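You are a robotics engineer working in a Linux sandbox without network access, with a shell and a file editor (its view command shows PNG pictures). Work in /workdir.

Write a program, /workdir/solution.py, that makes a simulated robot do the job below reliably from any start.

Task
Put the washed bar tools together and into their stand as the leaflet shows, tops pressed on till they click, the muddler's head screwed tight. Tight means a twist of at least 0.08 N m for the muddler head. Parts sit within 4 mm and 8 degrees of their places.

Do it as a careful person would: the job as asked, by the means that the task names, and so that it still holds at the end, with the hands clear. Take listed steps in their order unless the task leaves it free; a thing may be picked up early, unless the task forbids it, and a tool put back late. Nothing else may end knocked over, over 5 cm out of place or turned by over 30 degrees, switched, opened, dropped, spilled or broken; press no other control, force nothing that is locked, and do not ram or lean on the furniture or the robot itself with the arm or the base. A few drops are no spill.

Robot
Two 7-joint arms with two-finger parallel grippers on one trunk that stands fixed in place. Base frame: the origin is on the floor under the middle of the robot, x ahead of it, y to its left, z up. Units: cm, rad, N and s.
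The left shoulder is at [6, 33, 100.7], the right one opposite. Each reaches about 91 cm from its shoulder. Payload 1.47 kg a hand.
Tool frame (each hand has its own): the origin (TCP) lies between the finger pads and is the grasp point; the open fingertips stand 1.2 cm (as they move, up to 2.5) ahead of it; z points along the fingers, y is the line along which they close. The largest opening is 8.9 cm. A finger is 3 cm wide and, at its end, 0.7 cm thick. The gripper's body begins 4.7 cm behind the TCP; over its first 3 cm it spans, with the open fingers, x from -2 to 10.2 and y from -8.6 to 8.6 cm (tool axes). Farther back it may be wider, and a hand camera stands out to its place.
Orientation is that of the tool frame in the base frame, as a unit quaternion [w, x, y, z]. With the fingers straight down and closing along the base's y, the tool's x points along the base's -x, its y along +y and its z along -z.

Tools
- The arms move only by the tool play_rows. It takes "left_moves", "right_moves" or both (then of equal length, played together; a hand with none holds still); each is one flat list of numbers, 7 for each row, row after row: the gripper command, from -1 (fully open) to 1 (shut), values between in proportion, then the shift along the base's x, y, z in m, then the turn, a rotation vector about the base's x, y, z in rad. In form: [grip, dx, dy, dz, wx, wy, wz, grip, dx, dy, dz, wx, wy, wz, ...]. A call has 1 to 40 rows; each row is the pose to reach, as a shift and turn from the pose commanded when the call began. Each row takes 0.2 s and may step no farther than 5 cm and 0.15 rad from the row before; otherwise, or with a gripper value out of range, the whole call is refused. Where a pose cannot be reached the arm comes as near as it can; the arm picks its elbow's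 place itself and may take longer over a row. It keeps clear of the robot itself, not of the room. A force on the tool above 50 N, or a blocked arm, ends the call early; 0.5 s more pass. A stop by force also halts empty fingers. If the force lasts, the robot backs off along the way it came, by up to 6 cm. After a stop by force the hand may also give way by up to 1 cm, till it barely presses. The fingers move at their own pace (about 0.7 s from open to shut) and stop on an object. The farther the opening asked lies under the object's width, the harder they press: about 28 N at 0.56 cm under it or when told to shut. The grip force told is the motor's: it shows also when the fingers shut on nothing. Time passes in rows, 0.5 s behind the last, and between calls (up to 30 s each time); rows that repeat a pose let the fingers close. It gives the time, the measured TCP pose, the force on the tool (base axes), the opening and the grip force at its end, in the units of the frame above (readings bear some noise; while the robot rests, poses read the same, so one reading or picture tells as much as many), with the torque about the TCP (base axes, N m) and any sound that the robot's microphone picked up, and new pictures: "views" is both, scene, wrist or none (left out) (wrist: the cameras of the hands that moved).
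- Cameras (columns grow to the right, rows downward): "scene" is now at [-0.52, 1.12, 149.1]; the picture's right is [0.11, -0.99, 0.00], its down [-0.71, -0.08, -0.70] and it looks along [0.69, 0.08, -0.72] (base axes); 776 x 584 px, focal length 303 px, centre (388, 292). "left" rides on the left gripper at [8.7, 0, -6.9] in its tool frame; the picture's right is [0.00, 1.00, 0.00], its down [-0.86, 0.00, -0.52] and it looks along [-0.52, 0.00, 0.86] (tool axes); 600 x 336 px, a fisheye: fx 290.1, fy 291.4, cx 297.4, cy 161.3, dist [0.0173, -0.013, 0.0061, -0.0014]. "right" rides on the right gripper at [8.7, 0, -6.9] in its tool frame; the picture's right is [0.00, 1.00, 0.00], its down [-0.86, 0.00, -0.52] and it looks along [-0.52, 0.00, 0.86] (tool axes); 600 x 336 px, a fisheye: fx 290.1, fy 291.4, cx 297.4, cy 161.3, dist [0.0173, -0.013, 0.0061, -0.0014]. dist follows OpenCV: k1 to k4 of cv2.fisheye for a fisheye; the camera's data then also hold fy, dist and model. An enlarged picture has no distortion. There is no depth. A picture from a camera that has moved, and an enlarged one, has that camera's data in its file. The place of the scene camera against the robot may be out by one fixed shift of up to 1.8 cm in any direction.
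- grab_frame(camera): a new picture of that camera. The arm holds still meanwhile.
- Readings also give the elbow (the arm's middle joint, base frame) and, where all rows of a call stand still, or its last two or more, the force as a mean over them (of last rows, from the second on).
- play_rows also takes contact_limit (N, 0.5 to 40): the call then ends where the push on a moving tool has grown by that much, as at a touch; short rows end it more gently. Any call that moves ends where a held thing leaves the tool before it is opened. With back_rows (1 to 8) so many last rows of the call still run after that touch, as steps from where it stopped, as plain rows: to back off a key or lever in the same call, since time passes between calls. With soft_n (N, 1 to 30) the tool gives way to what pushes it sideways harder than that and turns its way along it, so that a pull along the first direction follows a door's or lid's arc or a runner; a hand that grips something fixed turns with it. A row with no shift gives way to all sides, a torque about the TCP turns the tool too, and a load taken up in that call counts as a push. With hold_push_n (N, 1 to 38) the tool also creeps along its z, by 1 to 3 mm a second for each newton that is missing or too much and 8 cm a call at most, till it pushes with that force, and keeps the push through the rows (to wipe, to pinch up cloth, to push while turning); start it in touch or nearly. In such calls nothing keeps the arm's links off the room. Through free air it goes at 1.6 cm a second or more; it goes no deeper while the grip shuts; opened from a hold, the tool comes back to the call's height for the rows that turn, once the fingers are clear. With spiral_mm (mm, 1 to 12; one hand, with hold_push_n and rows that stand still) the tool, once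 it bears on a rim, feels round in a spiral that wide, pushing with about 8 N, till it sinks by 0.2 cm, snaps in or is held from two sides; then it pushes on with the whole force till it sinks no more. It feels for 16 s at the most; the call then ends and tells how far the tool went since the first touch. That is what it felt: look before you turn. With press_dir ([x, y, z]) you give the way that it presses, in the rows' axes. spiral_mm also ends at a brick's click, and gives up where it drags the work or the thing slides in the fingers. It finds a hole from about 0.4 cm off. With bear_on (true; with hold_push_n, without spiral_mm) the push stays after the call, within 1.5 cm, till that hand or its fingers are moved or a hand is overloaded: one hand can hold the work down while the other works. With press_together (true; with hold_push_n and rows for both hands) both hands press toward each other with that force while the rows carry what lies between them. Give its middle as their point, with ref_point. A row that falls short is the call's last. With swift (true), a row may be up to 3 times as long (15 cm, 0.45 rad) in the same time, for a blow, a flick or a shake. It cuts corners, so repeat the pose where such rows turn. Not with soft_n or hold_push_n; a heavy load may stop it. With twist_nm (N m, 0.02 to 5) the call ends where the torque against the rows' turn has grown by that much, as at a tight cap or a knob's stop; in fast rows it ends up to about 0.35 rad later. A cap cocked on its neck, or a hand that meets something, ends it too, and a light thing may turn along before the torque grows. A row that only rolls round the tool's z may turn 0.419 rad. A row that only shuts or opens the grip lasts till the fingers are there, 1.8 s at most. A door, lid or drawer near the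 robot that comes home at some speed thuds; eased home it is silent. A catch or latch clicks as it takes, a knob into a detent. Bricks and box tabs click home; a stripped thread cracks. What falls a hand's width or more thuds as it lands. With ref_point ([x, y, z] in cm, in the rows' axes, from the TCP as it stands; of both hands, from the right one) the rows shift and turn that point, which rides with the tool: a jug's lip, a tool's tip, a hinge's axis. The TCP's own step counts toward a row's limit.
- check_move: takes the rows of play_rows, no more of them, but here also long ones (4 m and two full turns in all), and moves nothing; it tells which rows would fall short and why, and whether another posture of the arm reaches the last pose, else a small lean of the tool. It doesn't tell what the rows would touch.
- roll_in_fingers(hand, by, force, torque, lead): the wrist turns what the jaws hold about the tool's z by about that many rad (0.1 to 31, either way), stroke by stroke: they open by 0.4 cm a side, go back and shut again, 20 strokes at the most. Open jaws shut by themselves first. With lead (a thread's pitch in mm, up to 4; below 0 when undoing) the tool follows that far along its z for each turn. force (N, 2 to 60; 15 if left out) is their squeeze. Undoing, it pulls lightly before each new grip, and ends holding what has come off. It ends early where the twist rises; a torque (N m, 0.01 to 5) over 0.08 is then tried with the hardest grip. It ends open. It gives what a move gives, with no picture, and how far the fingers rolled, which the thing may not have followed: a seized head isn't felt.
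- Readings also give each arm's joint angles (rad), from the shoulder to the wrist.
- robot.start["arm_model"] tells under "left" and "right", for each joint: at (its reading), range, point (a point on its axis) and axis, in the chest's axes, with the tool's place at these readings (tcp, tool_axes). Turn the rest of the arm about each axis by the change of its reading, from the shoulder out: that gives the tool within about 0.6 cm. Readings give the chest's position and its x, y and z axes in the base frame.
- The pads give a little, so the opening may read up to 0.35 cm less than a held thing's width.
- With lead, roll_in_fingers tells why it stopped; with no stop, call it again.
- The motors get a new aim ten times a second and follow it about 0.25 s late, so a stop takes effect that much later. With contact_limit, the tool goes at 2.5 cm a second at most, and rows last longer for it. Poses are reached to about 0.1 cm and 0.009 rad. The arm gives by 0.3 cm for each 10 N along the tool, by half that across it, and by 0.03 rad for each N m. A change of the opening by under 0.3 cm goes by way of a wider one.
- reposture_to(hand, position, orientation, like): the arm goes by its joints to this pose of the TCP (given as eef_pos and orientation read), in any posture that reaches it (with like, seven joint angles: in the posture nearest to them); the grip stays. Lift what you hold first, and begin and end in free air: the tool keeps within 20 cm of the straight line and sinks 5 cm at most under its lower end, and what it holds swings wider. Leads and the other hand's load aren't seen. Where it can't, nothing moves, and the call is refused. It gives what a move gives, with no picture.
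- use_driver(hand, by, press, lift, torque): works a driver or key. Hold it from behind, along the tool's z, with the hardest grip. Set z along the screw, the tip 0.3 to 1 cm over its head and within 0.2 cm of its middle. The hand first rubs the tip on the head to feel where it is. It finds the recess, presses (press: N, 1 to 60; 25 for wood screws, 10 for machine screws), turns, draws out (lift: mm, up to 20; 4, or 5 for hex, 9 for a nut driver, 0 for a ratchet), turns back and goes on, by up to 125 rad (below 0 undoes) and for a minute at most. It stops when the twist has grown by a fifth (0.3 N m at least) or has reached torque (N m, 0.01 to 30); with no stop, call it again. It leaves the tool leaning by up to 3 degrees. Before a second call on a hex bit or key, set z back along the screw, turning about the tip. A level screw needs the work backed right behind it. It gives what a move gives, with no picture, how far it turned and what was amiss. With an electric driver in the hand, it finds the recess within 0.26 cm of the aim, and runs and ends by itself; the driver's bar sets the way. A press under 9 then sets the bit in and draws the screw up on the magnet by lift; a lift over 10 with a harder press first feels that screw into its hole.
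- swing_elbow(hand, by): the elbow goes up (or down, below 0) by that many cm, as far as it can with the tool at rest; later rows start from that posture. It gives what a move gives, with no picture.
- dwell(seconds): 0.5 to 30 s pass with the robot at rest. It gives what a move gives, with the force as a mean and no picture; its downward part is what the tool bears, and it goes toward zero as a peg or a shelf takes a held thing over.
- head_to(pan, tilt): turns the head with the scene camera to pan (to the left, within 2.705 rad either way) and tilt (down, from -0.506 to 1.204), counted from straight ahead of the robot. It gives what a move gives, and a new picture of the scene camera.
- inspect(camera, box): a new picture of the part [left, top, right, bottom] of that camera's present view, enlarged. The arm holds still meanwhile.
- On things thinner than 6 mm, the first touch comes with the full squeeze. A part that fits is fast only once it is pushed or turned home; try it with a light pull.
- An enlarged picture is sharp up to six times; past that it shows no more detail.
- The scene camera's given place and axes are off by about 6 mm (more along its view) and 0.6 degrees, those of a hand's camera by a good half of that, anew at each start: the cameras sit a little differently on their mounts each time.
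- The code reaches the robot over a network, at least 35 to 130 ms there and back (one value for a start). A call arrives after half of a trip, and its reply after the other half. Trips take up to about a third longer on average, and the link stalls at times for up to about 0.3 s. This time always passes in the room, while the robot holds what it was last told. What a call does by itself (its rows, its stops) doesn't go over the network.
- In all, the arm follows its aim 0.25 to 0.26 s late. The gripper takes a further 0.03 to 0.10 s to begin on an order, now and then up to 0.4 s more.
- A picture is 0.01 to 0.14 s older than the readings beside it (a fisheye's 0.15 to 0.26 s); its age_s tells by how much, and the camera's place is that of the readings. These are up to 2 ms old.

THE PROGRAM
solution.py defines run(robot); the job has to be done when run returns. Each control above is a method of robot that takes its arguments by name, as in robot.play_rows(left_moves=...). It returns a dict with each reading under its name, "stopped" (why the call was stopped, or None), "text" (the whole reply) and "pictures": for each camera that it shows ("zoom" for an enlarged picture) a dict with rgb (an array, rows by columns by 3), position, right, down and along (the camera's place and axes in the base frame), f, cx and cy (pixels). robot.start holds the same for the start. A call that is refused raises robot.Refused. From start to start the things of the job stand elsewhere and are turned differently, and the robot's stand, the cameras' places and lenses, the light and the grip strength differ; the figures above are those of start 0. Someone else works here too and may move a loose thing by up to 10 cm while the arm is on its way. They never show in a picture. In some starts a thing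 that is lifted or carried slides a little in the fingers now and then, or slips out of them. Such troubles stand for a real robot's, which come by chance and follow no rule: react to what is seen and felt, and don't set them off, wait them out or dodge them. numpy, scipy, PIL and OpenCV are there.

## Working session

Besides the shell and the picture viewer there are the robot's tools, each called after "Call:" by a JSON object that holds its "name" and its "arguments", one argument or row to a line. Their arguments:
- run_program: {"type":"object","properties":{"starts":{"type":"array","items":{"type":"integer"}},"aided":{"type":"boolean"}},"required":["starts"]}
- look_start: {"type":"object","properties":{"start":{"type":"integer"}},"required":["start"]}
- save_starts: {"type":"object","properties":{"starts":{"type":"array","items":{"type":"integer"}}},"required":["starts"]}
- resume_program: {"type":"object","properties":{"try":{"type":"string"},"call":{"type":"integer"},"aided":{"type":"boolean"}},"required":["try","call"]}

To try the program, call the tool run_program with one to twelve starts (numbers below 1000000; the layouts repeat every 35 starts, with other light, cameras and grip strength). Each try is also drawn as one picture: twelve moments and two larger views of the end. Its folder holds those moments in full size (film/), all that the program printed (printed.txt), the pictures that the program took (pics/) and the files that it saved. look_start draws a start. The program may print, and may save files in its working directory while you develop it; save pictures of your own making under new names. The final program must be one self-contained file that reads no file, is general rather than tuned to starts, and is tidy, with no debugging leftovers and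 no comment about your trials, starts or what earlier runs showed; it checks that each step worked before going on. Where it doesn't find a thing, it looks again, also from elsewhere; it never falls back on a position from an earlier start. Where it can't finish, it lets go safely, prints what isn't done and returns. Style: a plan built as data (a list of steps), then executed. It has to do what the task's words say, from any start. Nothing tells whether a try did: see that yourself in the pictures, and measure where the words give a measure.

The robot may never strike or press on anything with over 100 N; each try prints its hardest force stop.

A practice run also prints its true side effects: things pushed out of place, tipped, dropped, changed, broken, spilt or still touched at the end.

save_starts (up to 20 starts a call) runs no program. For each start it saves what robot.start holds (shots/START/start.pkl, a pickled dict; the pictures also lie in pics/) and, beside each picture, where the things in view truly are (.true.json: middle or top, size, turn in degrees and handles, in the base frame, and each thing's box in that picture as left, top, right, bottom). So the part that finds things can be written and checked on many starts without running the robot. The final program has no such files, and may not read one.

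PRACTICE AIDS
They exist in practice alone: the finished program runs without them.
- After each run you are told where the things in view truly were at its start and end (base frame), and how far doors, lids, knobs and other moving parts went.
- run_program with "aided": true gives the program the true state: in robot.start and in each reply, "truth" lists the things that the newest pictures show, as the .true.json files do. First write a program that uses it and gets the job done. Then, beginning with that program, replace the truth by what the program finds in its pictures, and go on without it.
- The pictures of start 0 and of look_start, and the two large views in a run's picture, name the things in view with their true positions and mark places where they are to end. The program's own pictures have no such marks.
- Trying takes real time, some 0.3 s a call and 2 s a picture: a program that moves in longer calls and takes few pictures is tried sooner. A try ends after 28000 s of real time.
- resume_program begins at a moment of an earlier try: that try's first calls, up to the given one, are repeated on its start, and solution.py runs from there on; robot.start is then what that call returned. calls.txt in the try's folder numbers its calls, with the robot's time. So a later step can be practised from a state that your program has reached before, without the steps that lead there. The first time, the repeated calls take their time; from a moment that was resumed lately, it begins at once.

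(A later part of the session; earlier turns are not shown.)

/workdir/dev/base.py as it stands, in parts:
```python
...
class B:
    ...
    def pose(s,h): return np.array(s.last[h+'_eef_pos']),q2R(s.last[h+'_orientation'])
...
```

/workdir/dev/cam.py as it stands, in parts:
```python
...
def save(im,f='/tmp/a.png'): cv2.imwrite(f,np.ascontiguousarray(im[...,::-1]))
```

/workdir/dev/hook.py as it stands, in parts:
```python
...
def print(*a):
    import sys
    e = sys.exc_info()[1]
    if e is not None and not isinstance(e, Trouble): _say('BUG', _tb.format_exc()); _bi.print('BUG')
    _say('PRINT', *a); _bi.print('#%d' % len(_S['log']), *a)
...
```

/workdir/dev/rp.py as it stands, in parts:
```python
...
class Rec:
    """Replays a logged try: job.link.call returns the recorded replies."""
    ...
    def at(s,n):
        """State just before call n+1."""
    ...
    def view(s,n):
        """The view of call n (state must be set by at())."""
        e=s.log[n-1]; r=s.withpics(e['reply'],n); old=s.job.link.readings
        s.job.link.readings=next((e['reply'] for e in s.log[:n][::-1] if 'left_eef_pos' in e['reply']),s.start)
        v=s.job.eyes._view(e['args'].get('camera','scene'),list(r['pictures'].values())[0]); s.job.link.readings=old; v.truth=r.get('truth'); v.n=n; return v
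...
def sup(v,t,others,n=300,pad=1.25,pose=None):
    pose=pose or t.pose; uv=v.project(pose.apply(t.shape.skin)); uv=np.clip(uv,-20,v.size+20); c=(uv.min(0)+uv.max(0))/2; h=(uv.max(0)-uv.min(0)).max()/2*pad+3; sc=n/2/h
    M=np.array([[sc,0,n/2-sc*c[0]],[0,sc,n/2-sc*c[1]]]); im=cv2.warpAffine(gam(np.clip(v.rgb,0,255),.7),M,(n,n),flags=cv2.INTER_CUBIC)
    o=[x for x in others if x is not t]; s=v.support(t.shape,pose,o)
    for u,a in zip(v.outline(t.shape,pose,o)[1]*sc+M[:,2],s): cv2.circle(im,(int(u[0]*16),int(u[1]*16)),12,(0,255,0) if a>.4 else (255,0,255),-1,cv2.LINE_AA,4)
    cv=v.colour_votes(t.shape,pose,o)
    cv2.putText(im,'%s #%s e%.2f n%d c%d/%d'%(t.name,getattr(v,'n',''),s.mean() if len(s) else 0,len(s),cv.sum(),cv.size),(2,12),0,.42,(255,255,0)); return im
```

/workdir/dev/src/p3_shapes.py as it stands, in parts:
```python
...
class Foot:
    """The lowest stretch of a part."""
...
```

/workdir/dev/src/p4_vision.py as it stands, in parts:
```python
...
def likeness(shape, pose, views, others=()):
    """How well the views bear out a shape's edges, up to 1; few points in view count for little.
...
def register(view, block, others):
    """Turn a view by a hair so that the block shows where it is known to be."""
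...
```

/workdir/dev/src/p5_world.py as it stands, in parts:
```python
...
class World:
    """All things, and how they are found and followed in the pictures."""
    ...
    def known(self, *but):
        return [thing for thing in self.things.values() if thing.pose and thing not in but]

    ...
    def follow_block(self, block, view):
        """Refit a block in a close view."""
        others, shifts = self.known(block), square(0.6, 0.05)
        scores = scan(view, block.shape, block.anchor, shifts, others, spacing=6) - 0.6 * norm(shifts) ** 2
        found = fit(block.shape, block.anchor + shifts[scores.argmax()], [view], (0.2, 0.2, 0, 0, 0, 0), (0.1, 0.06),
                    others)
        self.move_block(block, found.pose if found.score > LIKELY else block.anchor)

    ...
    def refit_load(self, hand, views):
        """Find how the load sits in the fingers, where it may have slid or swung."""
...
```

```bash
cd /workdir/dev; awk -F'[# ]' '$2>=222 && $2<=362' ../runs/021_start50/trace.txt | cut -c1-200; cat ../runs/021_start50/printed.txt | head -30
```

```text
#225 t352 transfer julep right p46 h43 r1.2 o2.9 -> right p46 h48 r1.6 o2.3 (1s)
#232 t364 confirm julep [61.36 -17.28 80.60] tilt 0.2 yaw -6 score 0.77 TRUE d[-0.02  0.01 -0.01] yaw -6.0 {'tilt': 0} stand [56.22  6.84] (3s)
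#239 t372 close_on julep gap 1.16 of 1.14 F[-0.1  0.   0.5] (1s)
#246 t396 in hand julep [61.87 6.79 84.10] tilt 3.1 yaw -0 moved [-0.37 -0.05 -2.29] score 0.82 n94 TRUE d[ 0.03  0.09 -2.32] yaw 0.0 {'tilt': 0}
#248 t400 PRINT the hand finds no room to set the julep down
#248 t400 PRINT the hand finds no room to set the julep down
#249 t404    play_rows right {'contact_limit': 2} [] stopped in row 19 (right hand): the force on the tool changed by as much as was asked; the [61.3, 5.87, 90.58] F [-0.1, -0.1, 0.5] T [-0.06, 0.0, 0
#266 t432 fit_fallen julep at [67.7  6.6 82.5] views 3: [62.15 6.87 80.80] tilt 0.4 yaw -61 score 0.82 (6s)
#266 t432 hunt julep [62.15 6.87 80.80] tilt 0.4 yaw -61 TRUE d[ 0.03  0.03 -0.01] yaw -61.0 {'tilt': 0} (22s)
#266 t432 ===== put julep
#266 t432 transfer julep NONE (1s)
#266 t432 transfer julep NONE (1s)
#266 t432 rescue julep [62.15 6.87 80.80] tilt 0.4 yaw -61 right p55 h29 r1.6 o2.9 -> right p55 h84 r1.6 o2.9 m1.4 w1.14 rack (5s)
#273 t457 confirm julep [62.18 6.84 80.80] tilt 0.3 yaw -61 score 0.89 TRUE d[ 0.06  0.02 -0.01] yaw -61.0 {'tilt': 0} stand [56.23  6.84] (2s)
#278 t466 close_on julep gap 1.15 of 1.14 F[-0.2  0.8  0.9] (1s)
#280 t481 REFUSED reposture_to reposture_to was refused: it found no way there; nothing moved
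#280 t481 PRINT reposture_to was refused: it found no way there; nothing moved
#280 t481 PRINT the hand finds no room to set the julep down
#283 t501    play_rows right {'contact_limit': 2} [] stopped in row 12 (right hand): the force on the tool changed by as much as was asked; the [61.56, 6.45, 88.96] F [1.4, 0.0, 0.1] T [-0.02, -0.08, 
#299 t529 fit_fallen julep at [65.8  8.7 82.5] views 3: [62.17 6.92 80.80] tilt 0.2 yaw -240 score 0.86 (6s)
#299 t529 hunt julep [62.17 6.92 80.80] tilt 0.2 yaw -240 TRUE d[-0.02  0.1  -0.01] yaw -60.0 {'tilt': 0} (21s)
#299 t529 ===== put julep
#299 t529 transfer julep NONE (1s)
#299 t529 transfer julep NONE (1s)
#299 t529 rescue julep [62.17 6.92 80.80] tilt 0.2 yaw -240 right p45 h45 r1.3 o2.9 -> right p45 h99 r1.3 o2.9 m1.4 w1.14 rack (5s)
#306 t552 confirm julep [62.17 6.92 80.80] tilt 0.3 yaw -240 score 0.90 TRUE d[-0.06  0.1  -0.01] yaw -60.0 {'tilt': 0} stand [56.18  6.85] (2s)
#311 t561 close_on julep gap 1.18 of 1.14 F[ 0.3 -0.1 -0.1] (1s)
#317 t584 in hand julep [61.49 -17.32 85.60] tilt 0.3 yaw -184 moved [ 0.04 -0.04 -0.58] score 0.91 n40 TRUE d[ 0.06 -0.04 -0.01] yaw -3.0 {'tilt': 0}
#322 t595    play_rows right {'contact_limit': 3} [] stopped in row 26 (right hand): the force on the tool changed by as much as was asked; the [61.65, -18.86, 87.47] F [0.0, 0.7, 1.0] T [0.01, 0.04, 
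#322 t595 lower julep True short 0.03 off [0.1 0. ] (5s)
#326 t598 confirm julep [61.44 -17.30 80.60] tilt 0.0 yaw -185 score 0.88 TRUE d[ 0.04  0.   -0.01] yaw -5.0 {'tilt': 0} stand [56.18  6.85] (2s)
#330 t604 ===== put julep
#330 t604 transfer julep right p46 h43 r1.2 o2.9 -> right p46 h48 r0.5 o2.9 (1s)
#330 t604 transfer julep right p46 h43 r1.2 o2.9 -> right p46 h48 r0.5 o2.9 (1s)
#337 t616 confirm julep [61.43 -17.24 80.60] tilt 0.2 yaw -185 score 0.79 TRUE d[ 0.04  0.05 -0.01] yaw -5.0 {'tilt': 0} stand [56.22  6.84] (2s)
#342 t623 close_on julep gap 1.16 of 1.14 F[ 0.7  0.5 -0.2] (1s)
#348 t646 in hand julep [61.85 6.80 84.13] tilt 2.7 yaw -180 moved [-0.36  0.01 -2.26] score 0.85 n94 TRUE d[-0.02  0.04 -2.29] yaw 0.0 {'tilt': 0}
#349 t650 PRINT the hand finds no room to set the julep down
#349 t650 PRINT the hand finds no room to set the julep down
#350 t655    play_rows right {'contact_limit': 2} [] stopped in row 24 (right hand): the force on the tool changed by as much as was asked; the [61.22, 5.77, 89.06] F [-0.1, -0.5, -0.6] T [-0.02, 0.0,
#91 the top is not where it was
#248 the hand finds no room to set the julep down
#248 the hand finds no room to set the julep down
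#280 reposture_to was refused: it found no way there; nothing moved
#280 the hand finds no room to set the julep down
#349 the hand finds no room to set the julep down
#349 the hand finds no room to set the julep down
#692 the small thimble left the fingers
#874 all done
```

```bash
cd /workdir/dev; cat lib.py | head -40; grep -n "julep" src/p3_shapes.py; sed -n '/^class Turned/,/^class Block/p' src/p3_shapes.py
```

```text
import glob,pickle,sys,time
for f in sorted(glob.glob('/workdir/dev/src/p*.py')): exec(compile(open(f).read(),f,'exec'))
from cam import tile,save,gam,grid
np.set_printoptions(linewidth=200,suppress=True,precision=3)
TN={'brass shaker body':'body','bitters bottle':'bottle','wooden muddler handle':'handle','large thimble measure':'large thimble','small thimble measure':'small thimble','brass stirrer':'stirrer','cocktail pick':'pick','julep strainer':'julep','lemon reamer':'reamer','brass strainer top':'top','brass shaker cap':'cap','muddler head':'head'}
def qpose(st,h):
    w,x,y,z=st[h+'_orientation']; return Pose(st[h+'_eef_pos'],Rotation.from_quat([x,y,z,w]).as_matrix())
def load(run):
    L=pickle.load(open(f'/workdir/runs/{run}/log.pkl','rb')); C={'scene':Camera('scene',1.5),'left':Camera('left',.4),'right':Camera('right',.4)}; V=[]
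    for e in L:
        g=[(qpose(e['state'],h),gripper(e['state'][h+'_finger_gap']),.03) for h in('left','right')] if e['state'] else []
        v=View(e['pic'],C[e['cam']],g); v.tag=e['tag']; v.truth=e['truth']; v.state=e['state']; V.append(v)
    return V,C
def truths(s):
    from g4 import truth
    out=[]
    for t in truth(s):
        k=TN[t['name']]; out.append(Thing(k,Pose([*t['centre'][:2],t['foot_top_z'][0]],about_z(t['yaw']+90 if k in('stirrer','julep') else 0))))
    return out
def draw(v,things,others=(),sc=1,col=(0,255,0),g=.7):
    im=gam(np.clip(v.rgb,0,255),g)
    if sc!=1: im=cv2.resize(im,None,fx=sc,fy=sc,interpolation=cv2.INTER_CUBIC)
    for t in things:
        _,uv,_=v.outline(t.shape,t.pose,[o for o in others if o is not t])
        for u in (uv+.5)*sc-.5: im[int(round(u[1])),int(round(u[0]))]=col
    return im
def crop(v,t,others=(),n=300,pad=1.25):
    uv=v.project(t.cloud()); c=(uv.min(0)+uv.max(0))/2; h=(uv.max(0)-uv.min(0)).max()/2*pad+3; sc=n/2/h
    M=np.array([[sc,0,n/2-sc*c[0]],[0,sc,n/2-sc*c[1]]]); im=cv2.warpAffine(gam(np.clip(v.rgb,0,255),.7),M,(n,n),flags=cv2.INTER_CUBIC)
    for u in v.outline(t.shape,t.pose,[o for o in others if o is not t])[1]*sc+M[:,2]: cv2.circle(im,(int(u[0]*16),int(u[1]*16)),10,(0,255,0),-1,cv2.LINE_AA,4)
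    return im
S0={0:(71.4,6.8),1:(60.2,5.6),2:(66,6),3:(61.6,-1.8),4:(72,-4),5:(71.2,6.2),6:(66.2,2.8),7:(70.2,-9.2),8:(61.8,3.4),9:(66.4,7.8)}
def loadcal(s):
    out=pickle.load(open('/workdir/dev/cal011.pkl','rb')); V,C=load(f'011_start{s}')
    for k in C: C[k].mount=Pose(*out[s][2][k])
    return V,C,Thing('stand',Pose(*out[s][:2]))
def rect(v,frame,xr,yr,sc,g=.7):
    Y,X=np.meshgrid(np.arange(yr[1],yr[0],-1/sc),np.arange(xr[1],xr[0],-1/sc)); uv=v.project(frame.apply(np.stack([X,Y,0*X],-1))).astype(np.float32)
    return gam(np.clip(cv2.remap(v.rgb,uv,None,cv2.INTER_CUBIC),0,255),g)
def scene(s):
209:        'body': (3.4, 7.2, 2.6), 'julep': (6, 0, 0.66), 'stirrer 1': (6, -6.8, 0.5), 'stirrer 2': (6, -12.2, 0.5),
214:        'julep': (0, 0, 0.66), 'stirrer 1': (-6.05, 3.5, 0.5), 'stirrer 2': (-6.05, -3.5, 0.5),
236:    'julep': Turned([(0, 0.42), (0.15, 0.57), (8.4, 0.57), (9, 0.35)], [], [(0.5, 8.5, 'black')],
class Turned:
    """A turned part: its profile (height, radius) from the foot up, the corners (by number) or other circles
    that show all round, and its colours as (from height, to height, name). It may have a blade on its end, or a
    hollow: the height of its open end, and the height and radius of a circle that shows through that end alone.
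    """

    def __init__(self, profile, rings=(), colours=(), blade=None, hollow=None):
        self.z, self.r = np.array([(profile[0][0], 0), *profile, (profile[-1][0], 0)], float).T
        self.z += 1e-5 * np.arange(len(self.z))
        self.rings, self.colours, self.blade = rings, colours, blade
        self.hollow = hollow and Hollow(*hollow, self.r.max() - 0.25)
        self.normals = unit(np.c_[np.diff(self.z), -np.diff(self.r)])
        self.skin, self.skin_normals = self._surface(0.45 if self.r.max() < 4 else 0.9)
        self.length, self.radius = self.skin[:, 2].max(), max(self.r.max(), self.skin[:, 1].max())
        self.centre, self.bound = self.length / 2 * UP, np.hypot(self.length / 2, self.radius)

    def radius_at(self, z):
        return np.interp(z, self.z[1:-1], self.r[1:-1], left=0, right=0)

    def sag(self, axes):
        """How far the lowest point lies under the middle, for each direction of the axis."""
        return (norm(axes[:, :2])[:, None] * self.r - axes[:, 2:] * (self.z - self.length / 2)).max(1)

    def depth(self, points):
        """How far each point lies inside."""
        return self.radius_at(points[:, 2]) - norm(points[:, :2])

    def _surface(self, step):
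        points, normals = [self.z[-1] * UP[None]], [UP[None]]
        for z0, z1, r0, r1, (out, up) in zip(self.z, self.z[1:], self.r, self.r[1:], self.normals):
            for t in np.linspace(0, 1, int(np.hypot(z1 - z0, r1 - r0) / step) + 1, endpoint=False):
                r = r0 + t * (r1 - r0)
                c = circle(r, step)
                points.append(r * c + (z0 + t * (z1 - z0)) * UP)
                normals.append(out * c + up * UP)
        if self.blade:
            points.append(self.blade.outward(self.blade.disc.skin))
            normals.append(unit(self.blade.disc.skin_normals @ self.blade.axes.T))
        return np.vstack(points), np.vstack(normals)

    def patches(self, eye):
        """For each band of colour, some points on it that face the eye."""
        facing = self.skin[(unit(eye - self.skin) * self.skin_normals).sum(1) > 0.35]
        for low, high, colour in self.colours:
            points = facing[(facing[:, 2] > low) & (facing[:, 2] < high)]
            yield colour, points[np.linspace(0, len(points) - 1, min(len(points), 24)).astype(int)]

    def edges(self, eye, step):
        """Points on the edges that show from the eye, and the edges' directions."""
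        points, tangents = [], []
        reach, facing = np.hypot(eye[0], eye[1]) + 1e-9, np.arctan2(eye[1], eye[0])
        for z0, z1, r0, r1, (out, up) in zip(self.z, self.z[1:], self.r, self.r[1:], self.normals):
            cosine = (r0 - up * (eye[2] - z0) / out) / reach if out > 0.01 else 2
            if abs(cosine) < 1:
                n = int(np.hypot(z1 - z0, r1 - r0) / step) + 1
                t = (np.arange(n)[:, None] + 0.5) / n
                for a in (facing + np.arccos(cosine), facing - np.arccos(cosine)):
                    c = np.array([np.cos(a), np.sin(a), 0])
                    a0, a1 = r0 * c + z0 * UP, r1 * c + z1 * UP
                    points.append(a0 + t * (a1 - a0))
                    tangents.append(np.tile(unit(a1 - a0), (n, 1)))
        corners = list(zip(self.z[1:-1], self.r[1:-1]))
        for i, (z, r) in enumerate(corners + [ring for ring in self.rings if isinstance(ring, tuple)]):
            c = circle(r, step)
            if i < len(corners) and i not in self.rings:
                front = [out * (c @ eye - r) + up * (eye[2] - z) > 0 for out, up in self.normals[i:i + 2]]
                c = c[front[0] != front[1]]
            points.append(r * c + z * UP)
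            tangents.append(np.c_[-c[:, 1], c[:, 0], c[:, 2]])
        points, tangents = np.vstack(points), np.vstack(tangents)
        shown = ~self.hides(points, eye, -0.04)
        points, tangents = [points[shown]], [tangents[shown]]
        if self.blade:
            rim, along = self.blade.disc.edges(self.blade.inward(eye), step)
            points.append(self.blade.outward(rim))
            tangents.append(along @ self.blade.axes.T)
        return np.vstack(points), np.vstack(tangents)

    def hides(self, points, eye, margin=0.0):
        """Which points have this part between them and the eye."""
        way = unit(eye - points) + 1e-9
        t = (self.z[1:-1] - points[:, 2:]) / way[:, 2:]
        crossings = points[:, None, :2] + t[..., None] * way[:, None, :2]
        hidden = ((t > 0.1) & (norm(crossings) < self.r[1:-1] + margin)).any(1)
        t = -(points[:, :2] * way[:, :2]).sum(1) / (way[:, :2] ** 2).sum(1)
        nearest = points + np.maximum(t, 0.2)[:, None] * way
        radius = self.radius_at(nearest[:, 2])
        hidden |= (radius > 0) & (norm(nearest[:, :2]) < radius + margin)
        if self.blade:
            hidden |= self.blade.disc.hides(self.blade.inward(points), self.blade.inward(eye), margin)
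        return hidden


class Hollow(namedtuple('Hollow', 'end height radius mouth')):
    def edges(self, eye, step):
        c, part_way = circle(self.radius, step), (self.end - self.height) / (eye[2] - self.height + 1e-9)
        c = c[(norm(self.radius * c + part_way * level(eye - self.radius * c)) < self.mouth) & (0 < part_way < 1)]
        return self.radius * c + self.height * UP, np.cross(UP, c)


class Foot:
    """The lowest stretch of a part."""

    def __init__(self, shape, height):
        self.shape, self.height, self.skin = shape, height, shape.skin

    def edges(self, eye, step):
        points, tangents = self.shape.edges(eye, step)
        return points[points[:, 2] < self.height], tangents[points[:, 2] < self.height]

    def patches(self, eye):
        return ()


class Blade:
    """A disc or lens, narrowed by a factor, that faces along a part's x with its middle at a height."""

    def __init__(self, disc, narrowing, height):
        self.disc = disc
        self.axes = np.array([[0, 0, 1], [narrowing, 0, 0], [0, 1, 0]], float)
        self.origin = np.array([-disc.length / 2, 0, height])

    def outward(self, points):
        return points @ self.axes.T + self.origin

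    def inward(self, points):
        return (points - self.origin) @ np.linalg.inv(self.axes).T


def lens(half_thickness, radius):
    return Turned([(half_thickness * (np.sin(a) - np.sin(-1.35)), radius * np.cos(a))
                   for a in np.linspace(-1.35, 1.35, 9)])


Hole = namedtuple('Hole', 'x y radius')


class Block:
```

```bash
cd /workdir/dev; cat > b1.py <<'EOF'
from rp import *
import sys
run,n=sys.argv[1],int(sys.argv[2])
r=Rec(run); j=r.at(n-1); w=j.world
hand=[h for h in j.hands if h.load][0]; t=hand.load
V=[r.view(n-1),r.view(n)]
for v in V: print(v.camera.name,[ (x['centre'],x['yaw'],x.get('foot_top_z')) for x in (v.truth or []) if t.kind.split()[-1] in x['name']])
w.follow_block(w.stand,V[0]); register(V[1],w.stand,w.known(w.stand))
p0=hand.pose@hand.hold
ims=[sup(v,t,w.known(),450,1.4,p0) for v in V]
print('before',p0.p,[likeness(t.shape,p0,[v],w.known(t)) for v in V])
_b=World.by_its_foot
def b2(s,thing,pose,pinch,views):
    f=_b(s,thing,pose,pinch,views); print('  start',pose.p.round(2),'->',f.pose.p.round(2),'tilt %.1f score %.2f'%(f.pose.tilt,f.score),[['%.2f'%likeness(sh,f.pose,[v],s.known(thing)) for v in views] for sh in (thing.shape,Foot(thing.shape,1.0))]); return f
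World.by_its_foot=b2
w.refit_load(hand,V); print(t.pose.p)
ims+=[sup(v,t,w.known(),450,1.4) for v in V]
save('b1.png',np.vstack([np.hstack(ims[:2]),np.hstack(ims[2:])]))
EOF
OMP_NUM_THREADS=1 python3 b1.py 021_start50 246; grep -n "def save" -A3 cam.py
```

```text
right [([62.2, 6.8, 93.4], -90.0, [86.4, 100.4])]
scene [([62.2, 6.8, 93.4], -90.0, [86.4, 100.4])]
33:def save(im,f='/tmp/a.png'): cv2.imwrite(f,np.ascontiguousarray(im[...,::-1]))Traceback (most recent call last):
  File "/workdir/dev/b1.py", line 8, in <module>
    w.follow_block(w.stand,V[0]); register(V[1],w.stand,w.known(w.stand))
    ~~~~~~~~~~~~~~^^^^^^^^^^^^^^
  File "/workdir/dev/src/p5_world.py", line 184, in follow_block
    scores = scan(view, block.shape, block.anchor, shifts, others, spacing=6) - 0.6 * norm(shifts) ** 2
             ~~~~^^^^^^^^^^^^^^^^^^^^^^^^^^^^^^^^^^^^^^^^^^^^^^^^^^^^^^^^^^^^
  File "/workdir/dev/src/p4_vision.py", line 254, in scan
    local, _, normals = view.outline(shape, pose, others, spacing)
                        ~~~~~~~~~~~~^^^^^^^^^^^^^^^^^^^^^^^^^^^^^^
  File "/workdir/dev/src/p4_vision.py", line 145, in outline
    step = max(spacing * self.pixel_size(pose.p), 0.05)
                                         ^^^^^^
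AttributeError: 'NoneType' object has no attribute 'p'
```

```bash
cd /workdir/dev; cat src/p4_vision.py | sed -n 1,300p
```

```text
# --------------------------------------------------------------------------
# Pictures, and fitting shapes to them
# --------------------------------------------------------------------------

Match = namedtuple('Match', 'view points normals targets')
Fit = namedtuple('Fit', 'pose score')


def nudge(x):
    """The small motion of six numbers: a shift and a rotation vector."""
    return Pose(x[:3], turn(x[3:]))


def sample(image, uv):
    flat = uv.reshape(-1, 2).astype(np.float32)
    rows = -(-len(flat) // 1000) or 1
    grid = np.resize(flat, (rows, 1000, 2)) if len(flat) else np.zeros((1, 1000, 2), np.float32)
    values = cv2.remap(image, grid, None, cv2.INTER_LINEAR, borderMode=cv2.BORDER_REPLICATE)
    return values.reshape(rows * 1000, -1)[:len(flat)].reshape(*uv.shape[:-1], -1 if len(flat) else 3)


class Camera:
    """A camera, and the correction to its stated place."""

    def __init__(self, name, doubt):
        self.name = name
        self.doubt = np.array([doubt] * 3 + [0.012] * 3)
        self.mount = Pose()


class View:
    """A picture, where it was taken from, and the robot's parts that may stand in it, as (pose, boxes, margin)."""

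    def __init__(self, picture, camera, limbs):
        self.camera, self.limbs = camera, limbs
        u, _, vt = np.linalg.svd(np.column_stack([picture['right'], picture['down'], picture['along']]))
        self.stated = Pose(picture['position'], u @ vt)
        self.f = np.array([picture['f'], picture.get('fy', picture['f'])])
        self.centre = np.array([picture['cx'], picture['cy']]) - 0.5
        self.fisheye = picture['dist'] if picture.get('model') == 'fisheye' else None
        self.size = np.array(picture['rgb'].shape[1::-1])
        self.rgb = np.asarray(picture['rgb'])
        self.image = cv2.GaussianBlur(np.sqrt(self.rgb / self.rgb.mean() + 0.02).astype(np.float32), (0, 0), 0.8)
        self.correction, self.novel = Pose(), np.ones(self.rgb.shape[:2], np.uint8)
        self._grain, self._tint = {}, {}

    @property
    def pose(self):
        return self.stated @ self.camera.mount @ self.correction

    def project(self, points, pose=None):
        q = (pose or self.pose).local(points)
        if self.fisheye is None:
            return self.centre + self.f * q[..., :2] / np.maximum(q[..., 2:], 1e-3)
        r = norm(q[..., :2]) + 1e-9
        a = np.arctan2(r, q[..., 2])
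        bent = a * np.polyval([*self.fisheye[::-1], 1], a * a)
        return self.centre + self.f * q[..., :2] * (bent / r)[..., None]

    def rays(self, uv):
        """The ways that pixels of an enlarged picture look."""
        return unit(np.c_[(uv - self.centre) / self.f, np.ones(len(uv))] @ self.pose.R.T)

    def inside(self, uv, border=2):
        return ((uv > border) & (uv < self.size - 1 - border)).all(-1)

    def pixel_size(self, point):
        return norm(point - self.pose.p) / self.f[0]

    def clear(self, points, others):
        """Which points lie in the picture with no limb or other thing in front of them."""
        eye = self.pose.p
        shown = self.inside(self.project(points))
        for pose, boxes, margin in self.limbs:
            if shown.any():
                shown[shown] = ~boxes.hides(pose.local(points[shown]), pose.local(eye), margin)
        if not shown.any():
            return shown
        middle = points[shown].mean(0)
        way, spread = unit(middle - eye), norm(points[shown] - middle).max()
        for other in others:
            if shown.any() and norm(np.cross(other.middle - eye, way)) < other.shape.bound + spread:
                shown[shown] = ~other.shape.hides(other.pose.local(points[shown]), other.pose.local(eye), 0.05)
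        return shown

    def grain(self, blur):
        """The way edges run at each pixel, as a vector of twice their angle; short where they are faint."""
        if blur not in self._grain:
            gx, gy = (cv2.Sobel(self.image, cv2.CV_32F, *d, scale=1 / 8) for d in ((1, 0), (0, 1)))
            xx, yy, xy = (cv2.GaussianBlur(a.sum(2), (0, 0), blur) for a in (gx * gx, gy * gy, gx * gy))
            self._grain[blur] = np.dstack([xx - yy, 2 * xy]) / (xx + yy + 0.02 ** 2)[..., None]
        return self._grain[blur]

    def open_ground(self, low, high, z=COUNTER):
        """Where an enlarged picture looks past the robot onto a level rectangle."""
        uv = np.mgrid[3:self.size[1]:6, 3:self.size[0]:6][::-1].transpose(1, 2, 0)
        rays, eye = self.rays(uv.reshape(-1, 2)), self.pose.p
        points = eye + rays * (z - eye[2]) / np.minimum(rays[:, 2:], -0.1)
        shown = self.clear(points, ()) & ((points[:, :2] > low) & (points[:, :2] < high)).all(1)
        return cv2.erode(cv2.resize(shown.reshape(uv.shape[:2]).astype(np.uint8), self.size), np.ones((25, 25)))

    def changes(self, earlier):
        """Where the picture differs from an earlier one of the same view."""
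        low, high = (spread(earlier.image, np.ones((3, 3))) for spread in (cv2.erode, cv2.dilate))
        changed = np.uint8(norm(cv2.GaussianBlur(self.image - np.clip(self.image, low, high), (0, 0), 1)) > 0.04)
        _, labels, stats, _ = cv2.connectedComponentsWithStats(changed)
        return cv2.dilate(changed & (stats[labels, cv2.CC_STAT_AREA] > 25), np.ones((7, 7)))

    def mark_unexplained(self, things, solid=False):
        """Take the things' edges, or all that the turned ones cover, out of what is novel."""
        for thing in things:
            uv = self.outline(thing.shape, thing.pose, [other for other in things if other is not thing], 2)[1]
            for u, v in uv:
                cv2.circle(self.novel, (round(u), round(v)), round(0.12 / self.pixel_size(thing.middle)) + 1, 0, -1)
            if solid and len(uv) and isinstance(thing.shape, Turned):
                cv2.fillConvexPoly(self.novel, cv2.convexHull(uv.round().astype(np.int32)), 0)

    def novelty(self, shape, pose, others):
        """For each point of a shape's outline that shows here, whether nothing else explains an edge at it."""
        return sample(self.novel, self.outline(shape, pose, others)[1])[:, 0]

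    def tint(self, colour):
        """Where the picture has this colour."""
        if colour not in self._tint:
            logs = np.log(cv2.GaussianBlur(self.rgb.astype(np.float32), (0, 0), 0.8) + 4)
            red, green, blue = logs.transpose(2, 0, 1)
            values = (red - green, blue - green, logs.max(2) - np.log(np.median(self.rgb[::4, ::4]) + 4))
            within = [(value > low) & (value < high) for value, (low, high) in zip(values, COLOURS[colour])]
            self._tint[colour] = np.all(within, 0).astype(np.uint8)
        return self._tint[colour]

    def colour_votes(self, shape, pose, others=(), shifts=np.zeros((1, 3))):
        """For each shift of the pose, which of the shape's points in view have the colour they should."""
        votes = [np.zeros((len(shifts), 0))]
        for colour, local in shape.patches(pose.local(self.pose.p)):
            points = pose.apply(local)
            points = points[self.clear(points, others)]
            if len(points):
                votes.append(sample(self.tint(colour), self.project(points + shifts[:, None]))[..., 0])
        return np.hstack(votes)

    def outline(self, shape, pose, others=(), spacing=3.0):
        """Points on a shape's edges that show here (shape's frame), their pixels and normals."""
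        step = max(spacing * self.pixel_size(pose.p), 0.05)
        local, tangents = shape.edges(pose.local(self.pose.p), step)
        points = pose.apply(local)
        uv = self.project(points)
        along = self.project(points + step * tangents @ pose.R.T) - uv
        keep = self.clear(points, others) & (norm(along) > 0.2 * spacing)
        return local[keep], uv[keep], unit(along[keep])[:, ::-1] * [1, -1]

    def support(self, shape, pose, others=(), blur=0.6):
        """How well each point of a shape's outline is borne out, from -1 to 1."""
        _, uv, normals = self.outline(shape, pose, others)
        return (sample(self.grain(blur), uv)[:, :2] * doubled(normals)).sum(1)

    def match(self, shape, pose, reach, others=()):
        """Pair the points of a shape's outline with edges in the picture within reach (cm)."""
        local, uv, normals = self.outline(shape, pose, others)
        width = max(reach / self.pixel_size(pose.p), 1.5)
        offsets = np.arange(-np.ceil(width) - 1, np.ceil(width) + 1.1, 0.5)
        across = uv[:, None] + offsets[:, None] * normals[:, None]
        sideways = (normals[:, ::-1] * [1, -1])[:, None]
        colours = sum(sample(self.image, across + s * sideways) for s in (-1.2, 0, 1.2)) / 3
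        slope = norm(np.gradient(colours, 0.5, axis=1))
        before, here, after = slope[:, :-2], slope[:, 1:-1], slope[:, 2:]
        merit = here / (here + 0.04) * np.exp(-0.7 * (offsets[1:-1] / width) ** 2)
        merit *= (here >= before) & (here >= after) & (here > 0.012)
        at = (np.arange(len(uv)), merit.argmax(1))
        fine = (before[at] - after[at]) / (before[at] + after[at] - 2 * here[at] - 1e-9) / 4
        targets = (uv * normals).sum(1) + offsets[1:-1][at[1]] + fine
        found = merit[at] > 0
        return Match(self, local[found], normals[found], targets[found])


def doubled(normals):
    x, y = normals[..., 0], normals[..., 1]
    return np.stack([x * x - y * y, 2 * x * y], -1)


def misfit(match, pose, camera_pose=None):
    uv = match.view.project(pose.apply(match.points), camera_pose)
    return (uv * match.normals).sum(1) - match.targets


def settle(residuals, x, doubt):
    """Robust least squares (pixels); doubt is each unknown's prior spread about 0, and 0 fixes it."""
    x, free = x.copy(), np.flatnonzero(doubt)
    r = residuals(x)
    if len(r) < 8:
        return x
    J = np.column_stack([(residuals(x + 1e-4 * np.eye(len(x))[i]) - r) / 1e-4 for i in free])
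    step, stiffness = np.zeros(len(free)), (3.0 / doubt[free]) ** 2
    for _ in range(6):
        e = r + J @ step
        weights = 1 / (1 + (e / max(1.5 * np.median(np.abs(e)), 0.4)) ** 2) ** 1.5
        step = -np.linalg.solve((J.T * weights) @ J + np.diag(stiffness), (J.T * weights) @ r + stiffness * x[free])
    x[free] += step
    return x


def colour_factor(votes):
    return np.minimum(1, 0.2 + 1.2 * (votes.sum(1) + 2) / (votes.shape[1] + 3))


def likeness(shape, pose, views, others=()):
    """How well the views bear out a shape's edges, up to 1; few points in view count for little.

    Colours count only on the counter, as shiny parts take on the colour of the wood or fingers round them.
    """
    values = [view.support(shape, pose, others) for view in views]
    weights = np.array([len(v) / (len(v) + 30) for v in values])
    edges = sum(w * v.mean() for w, v in zip(weights, values) if len(v)) / max(weights.sum(), 0.5)
    if pose.apply(shape.skin)[:, 2].min() > COUNTER + 0.3:
        return edges
    return edges * colour_factor(np.hstack([view.colour_votes(shape, pose, others) for view in views]))[0]


def evidence(shape, pose, views, others):
    """How much speaks for a shape's edges in all, less what speaks against them."""
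    return sum((view.support(shape, pose, others) - 0.3).sum() for view in views)


def fit(shape, pose, views, doubt, reaches=(0.4, 0.25, 0.12, 0.06), others=(), frame=None):
    """Move a shape till its edges lie on those in the views.

    doubt gives the freedom along and about (rad) the axes of frame, by default the base's at the shape's foot.
    """
    frame = frame or Pose(pose.p)
    rest, x, doubt = frame.inverse() @ pose, np.zeros(6), np.array(doubt, float)
    for reach in reaches:
        matches = [view.match(shape, frame @ nudge(x) @ rest, reach, others) for view in views]
        x = settle(lambda v: np.concatenate([misfit(m, frame @ nudge(v) @ rest) for m in matches]), x, doubt)
    pose = frame @ nudge(x) @ rest
    return Fit(pose, likeness(shape, pose, views, others))


def best_of(fits):
    return max(fits, key=lambda found: found.score, default=Fit(None, -1))


def register(view, block, others):
    """Turn a view by a hair so that the block shows where it is known to be."""
    x, doubt = np.zeros(6), np.array([0, 0, 0, 0.004, 0.004, 0])
    for reach in (0.2, 0.1):
        match, uncorrected = view.match(block.shape, block.pose, reach, others), view.stated @ view.camera.mount
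        x = settle(lambda v: misfit(match, block.pose, uncorrected @ nudge(v)), x, doubt)
        view.correction = nudge(x)


def scan(view, shape, pose, shifts, others=(), blur=1.5, spacing=5.0):
    """The support for a shape at pose plus each of the shifts, which should be small against its distance."""
    local, _, normals = view.outline(shape, pose, others, spacing)
    if len(local) < 10:
        return np.zeros(len(shifts))
    uv = view.project(pose.apply(local) + shifts[:, None])
    votes = (sample(view.grain(blur), uv) * doubled(normals)).sum(2) * view.inside(uv)
    return votes.sum(1) / (len(local) + 8) * colour_factor(view.colour_votes(shape, pose, others, shifts))


def square(half, step):
    """Level shifts that fill a square."""
    a = np.arange(-half + step / 2, half, step)
    return np.array([(x, y, 0) for x in a for y in a])


def distinct(poses, count):
    """The first few of the poses that differ from each other."""
    kept = []
    for pose in poses:
        if len(kept) < count and all(norm(pose.p - other.p) > 0.6 or pose.axis @ other.axis < 0.9 for other in kept):
            kept.append(pose)
    return kept


def proposals(shape, poses, half, views, others, count):
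    """The most likely places of a shape, each within half of one of the poses."""
    found = []
    for view in views:
        for pose in poses:
            middle = pose.apply(shape.centre)
            if view.inside(view.project(middle), -20):
                size = view.pixel_size(middle)
                step = max(0.3, 2 * size)
                shifts = square(half, step)
                scores = scan(view, shape, pose, shifts, others, blur=round(min(step / size / 2, 3)), spacing=6)
                found.append((scores.max(), pose + shifts[scores.argmax()]))
    return distinct([pose for _, pose in sorted(found, key=lambda f: -f[0])], count)


def calibrate(block, views):
    """Find together where a block stands and how the cameras sit on their mounts."""
    cameras, start = list({view.camera.name: view.camera for view in views}.values()), block.pose
    doubt = np.concatenate([[4, 4, 0, 0, 0, 0.1], *(camera.doubt for camera in cameras)])

    def put(x):
        block.pose = start @ nudge(x[:6])
        for camera, part in zip(cameras, x[6:].reshape(-1, 6)):
            camera.mount = nudge(part)
```

```bash
cd /workdir/dev; sed -i 's/^w.follow_block(w.stand,V\[0\]); /w.stand.anchor=w.stand.pose; /; s#save(.b1.png.,\(.*\))$#save(\1,"/tmp/b1.png")#' b1.py; OMP_NUM_THREADS=1 python3 b1.py 021_start50 246
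```

```text
right [([62.2, 6.8, 93.4], -90.0, [86.4, 100.4])]
scene [([62.2, 6.8, 93.4], -90.0, [86.4, 100.4])]
before [62.234  6.842 86.392] [np.float64(0.6602234234158745), 0.0]
  start [62.21  6.83 86.39] -> [62.21  6.83 86.39] tilt 0.1 score 0.41 [['0.82', '0.00'], ['0.00', '0.00']]
  start [62.22  6.84 86.45] -> [62.22  6.84 86.45] tilt 0.1 score 0.41 [['0.82', '0.00'], ['0.00', '0.00']]
  start [62.22  6.84 86.45] -> [62.22  6.84 86.45] tilt 0.1 score 0.41 [['0.82', '0.00'], ['0.00', '0.00']]
  start [61.77  6.43 86.94] -> [61.77  6.43 86.94] tilt 5.7 score 0.19 [['0.15', '0.02'], ['0.28', '0.00']]
  start [62.64  7.26 86.93] -> [62.64  7.26 86.93] tilt 5.5 score 0.30 [['0.27', '0.00'], ['0.32', '0.00']]
  start [62.22  6.84 86.45] -> [62.22  6.84 86.45] tilt 0.1 score 0.41 [['0.82', '0.00'], ['0.00', '0.00']]
  start [61.84  6.35 86.35] -> [61.84  6.35 86.35] tilt 5.1 score 0.36 [['0.20', '0.00'], ['0.52', '0.00']]
  start [62.66  7.28 86.43] -> [62.66  7.28 86.43] tilt 5.8 score 0.29 [['0.23', '0.00'], ['0.35', '0.00']]
  start [62.2   6.71 86.35] -> [62.2   6.71 86.35] tilt 0.9 score 0.38 [['0.75', '0.00'], ['0.00', '0.00']]
  start [61.82  6.35 86.1 ] -> [61.8   6.33 86.11] tilt 5.8 score 0.35 [['0.16', '0.00'], ['0.54', '0.00']]
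  start [62.67  7.31 86.07] -> [62.67  7.31 86.07] tilt 5.8 score 0.23 [['0.18', '0.02'], ['0.30', '0.02']]
  start [62.2   6.53 86.07] -> [62.2   6.53 86.07] tilt 2.4 score 0.35 [['0.71', '0.00'], ['0.00', '0.00']]
  start [61.69  6.52 85.58] -> [61.68  6.34 85.59] tilt 6.8 score 0.31 [['0.24', '0.24'], ['0.20', '0.24']]
  start [62.68  7.31 85.77] -> [62.68  7.31 85.77] tilt 5.9 score 0.27 [['0.13', '0.15'], ['0.31', '0.15']]
  start [62.19  6.7  85.58] -> [62.19  6.7  85.58] tilt 1.2 score 0.19 [['0.61', '-0.08'], ['0.00', '-0.08']]
  start [61.76  6.48 85.02] -> [61.2   6.67 85.08] tilt 8.9 score 0.11 [['0.00', '0.20'], ['-0.12', '0.29']]
  start [62.67  7.17 85.3 ] -> [62.67  7.17 85.3 ] tilt 5.3 score 0.02 [['0.10', '-0.14'], ['0.16', '-0.14']]
  start [62.38  7.01 84.74] -> [62.54  6.81 84.75] tilt 2.2 score 0.16 [['0.32', '0.05'], ['0.00', '0.05']]
  start [61.7   6.48 84.71] -> [61.2   6.71 84.75] tilt 8.2 score 0.35 [['-0.00', '0.52'], ['-0.11', '0.68']]
  start [62.6   7.19 84.77] -> [62.6   7.19 84.77] tilt 5.0 score 0.05 [['0.12', '-0.00'], ['0.03', '0.01']]
  start [61.67  6.17 86.51] -> [61.67  6.17 86.51] tilt 10.1 score 0.08 [['0.22', '-0.04'], ['0.04', '0.00']]
  start [62.96  7.67 86.61] -> [62.96  7.67 86.61] tilt 11.6 score 0.15 [['0.14', '0.00'], ['0.16', '0.00']]
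  start [60.51  4.89 86.95] -> [60.5   4.87 86.96] tilt 23.6 score 0.20 [['0.24', '-0.12'], ['0.31', '0.00']]
  start [63.46  8.24 86.83] -> [63.46  8.24 86.83] tilt 18.5 score 0.11 [['0.10', '0.00'], ['0.12', '0.00']]
  start [60.3   4.7  87.04] -> [60.3   4.7  87.04] tilt 28.2 score 0.22 [['0.25', '-0.08'], ['0.32', '0.00']]
  start [63.81  8.52 86.84] -> [63.8   8.5  86.83] tilt 23.9 score 0.02 [['0.12', '0.00'], ['-0.08', '0.00']]
  start [61.34  5.85 85.89] -> [61.34  5.85 85.89] tilt 13.2 score 0.11 [['0.14', '-0.03'], ['0.09', '0.05']]
  start [63.04  7.72 85.86] -> [62.91  7.15 85.79] tilt 7.7 score 0.21 [['0.01', '0.04'], ['0.36', '0.04']]
  start [60.64  5.08 86.2 ] -> [60.64  5.08 86.2 ] tilt 21.7 score 0.21 [['0.26', '-0.17'], ['0.33', '0.00']]
  start [63.43  8.2  86.26] -> [63.43  8.2  86.26] tilt 18.1 score 0.05 [['0.06', '0.00'], ['0.04', '0.00']]
  start [60.08  4.44 86.63] -> [60.07  4.42 86.65] tilt 30.8 score 0.20 [['0.24', '-0.07'], ['0.30', '0.00']]
  start [63.74  8.51 86.19] -> [64.02  8.39 86.24] tilt 25.1 score 0.03 [['0.14', '0.00'], ['-0.07', '0.00']]
  start [61.38  5.89 85.61] -> [61.38  5.89 85.61] tilt 13.0 score 0.11 [['0.13', '0.01'], ['0.06', '0.11']]
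  start [63.07  7.77 85.42] -> [63.07  7.77 85.42] tilt 12.2 score 0.16 [['0.09', '0.18'], ['0.11', '0.18']]
  start [60.72  5.17 85.76] -> [60.7   5.15 85.76] tilt 21.0 score 0.22 [['0.30', '-0.20'], ['0.33', '0.00']]
  start [63.31  8.17 85.82] -> [62.69  8.53 85.83] tilt 17.5 score 0.13 [['-0.05', '0.17'], ['0.19', '0.17']]
  start [60.46  4.91 85.75] -> [60.46  4.91 85.75] tilt 25.7 score 0.21 [['0.25', '-0.16'], ['0.33', '0.00']]
  start [63.76  8.5  85.69] -> [63.55  8.53 85.65] tilt 22.7 score 0.09 [['0.12', '0.03'], ['0.12', '0.03']]
  start [62.36  6.97 84.1 ] -> [61.87  6.79 84.1 ] tilt 3.1 score 0.49 [['0.33', '0.50'], ['0.01', '0.68']]
  start [61.47  6.16 84.08] -> [61.94  6.78 84.02] tilt 3.3 score 0.40 [['0.28', '0.49'], ['-0.05', '0.67']]
  start [62.75  7.39 84.22] -> [62.75  7.39 84.22] tilt 7.6 score 0.04 [['0.03', '-0.17'], ['0.27', '-0.09']]
  start [62.36  6.93 83.43] -> [62.02  6.83 83.43] tilt 1.7 score 0.22 [['0.24', '0.08'], ['0.00', '0.25']]
  start [61.39  6.13 83.47] -> [61.88  6.66 83.41] tilt 4.5 score 0.21 [['0.35', '0.03'], ['0.00', '0.17']]
  start [62.67  7.23 83.45] -> [62.1   6.89 83.43] tilt 2.6 score 0.12 [['0.01', '0.04'], ['0.00', '0.21']]
  start [62.36  6.82 81.02] -> [62.36  6.82 81.02] tilt 0.6 score 0.10 [['0.35', '-0.09'], ['0.00', '0.00']]
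  start [61.44  6.33 82.7 ] -> [61.44  6.33 82.7 ] tilt 8.3 score 0.01 [['0.18', '-0.26'], ['0.00', '0.00']]
  start [62.55  7.24 83.05] -> [62.53  7.22 83.05] tilt 6.0 score -0.06 [['0.01', '-0.28'], ['0.00', '-0.02']]
[61.869  6.792 84.102]
```

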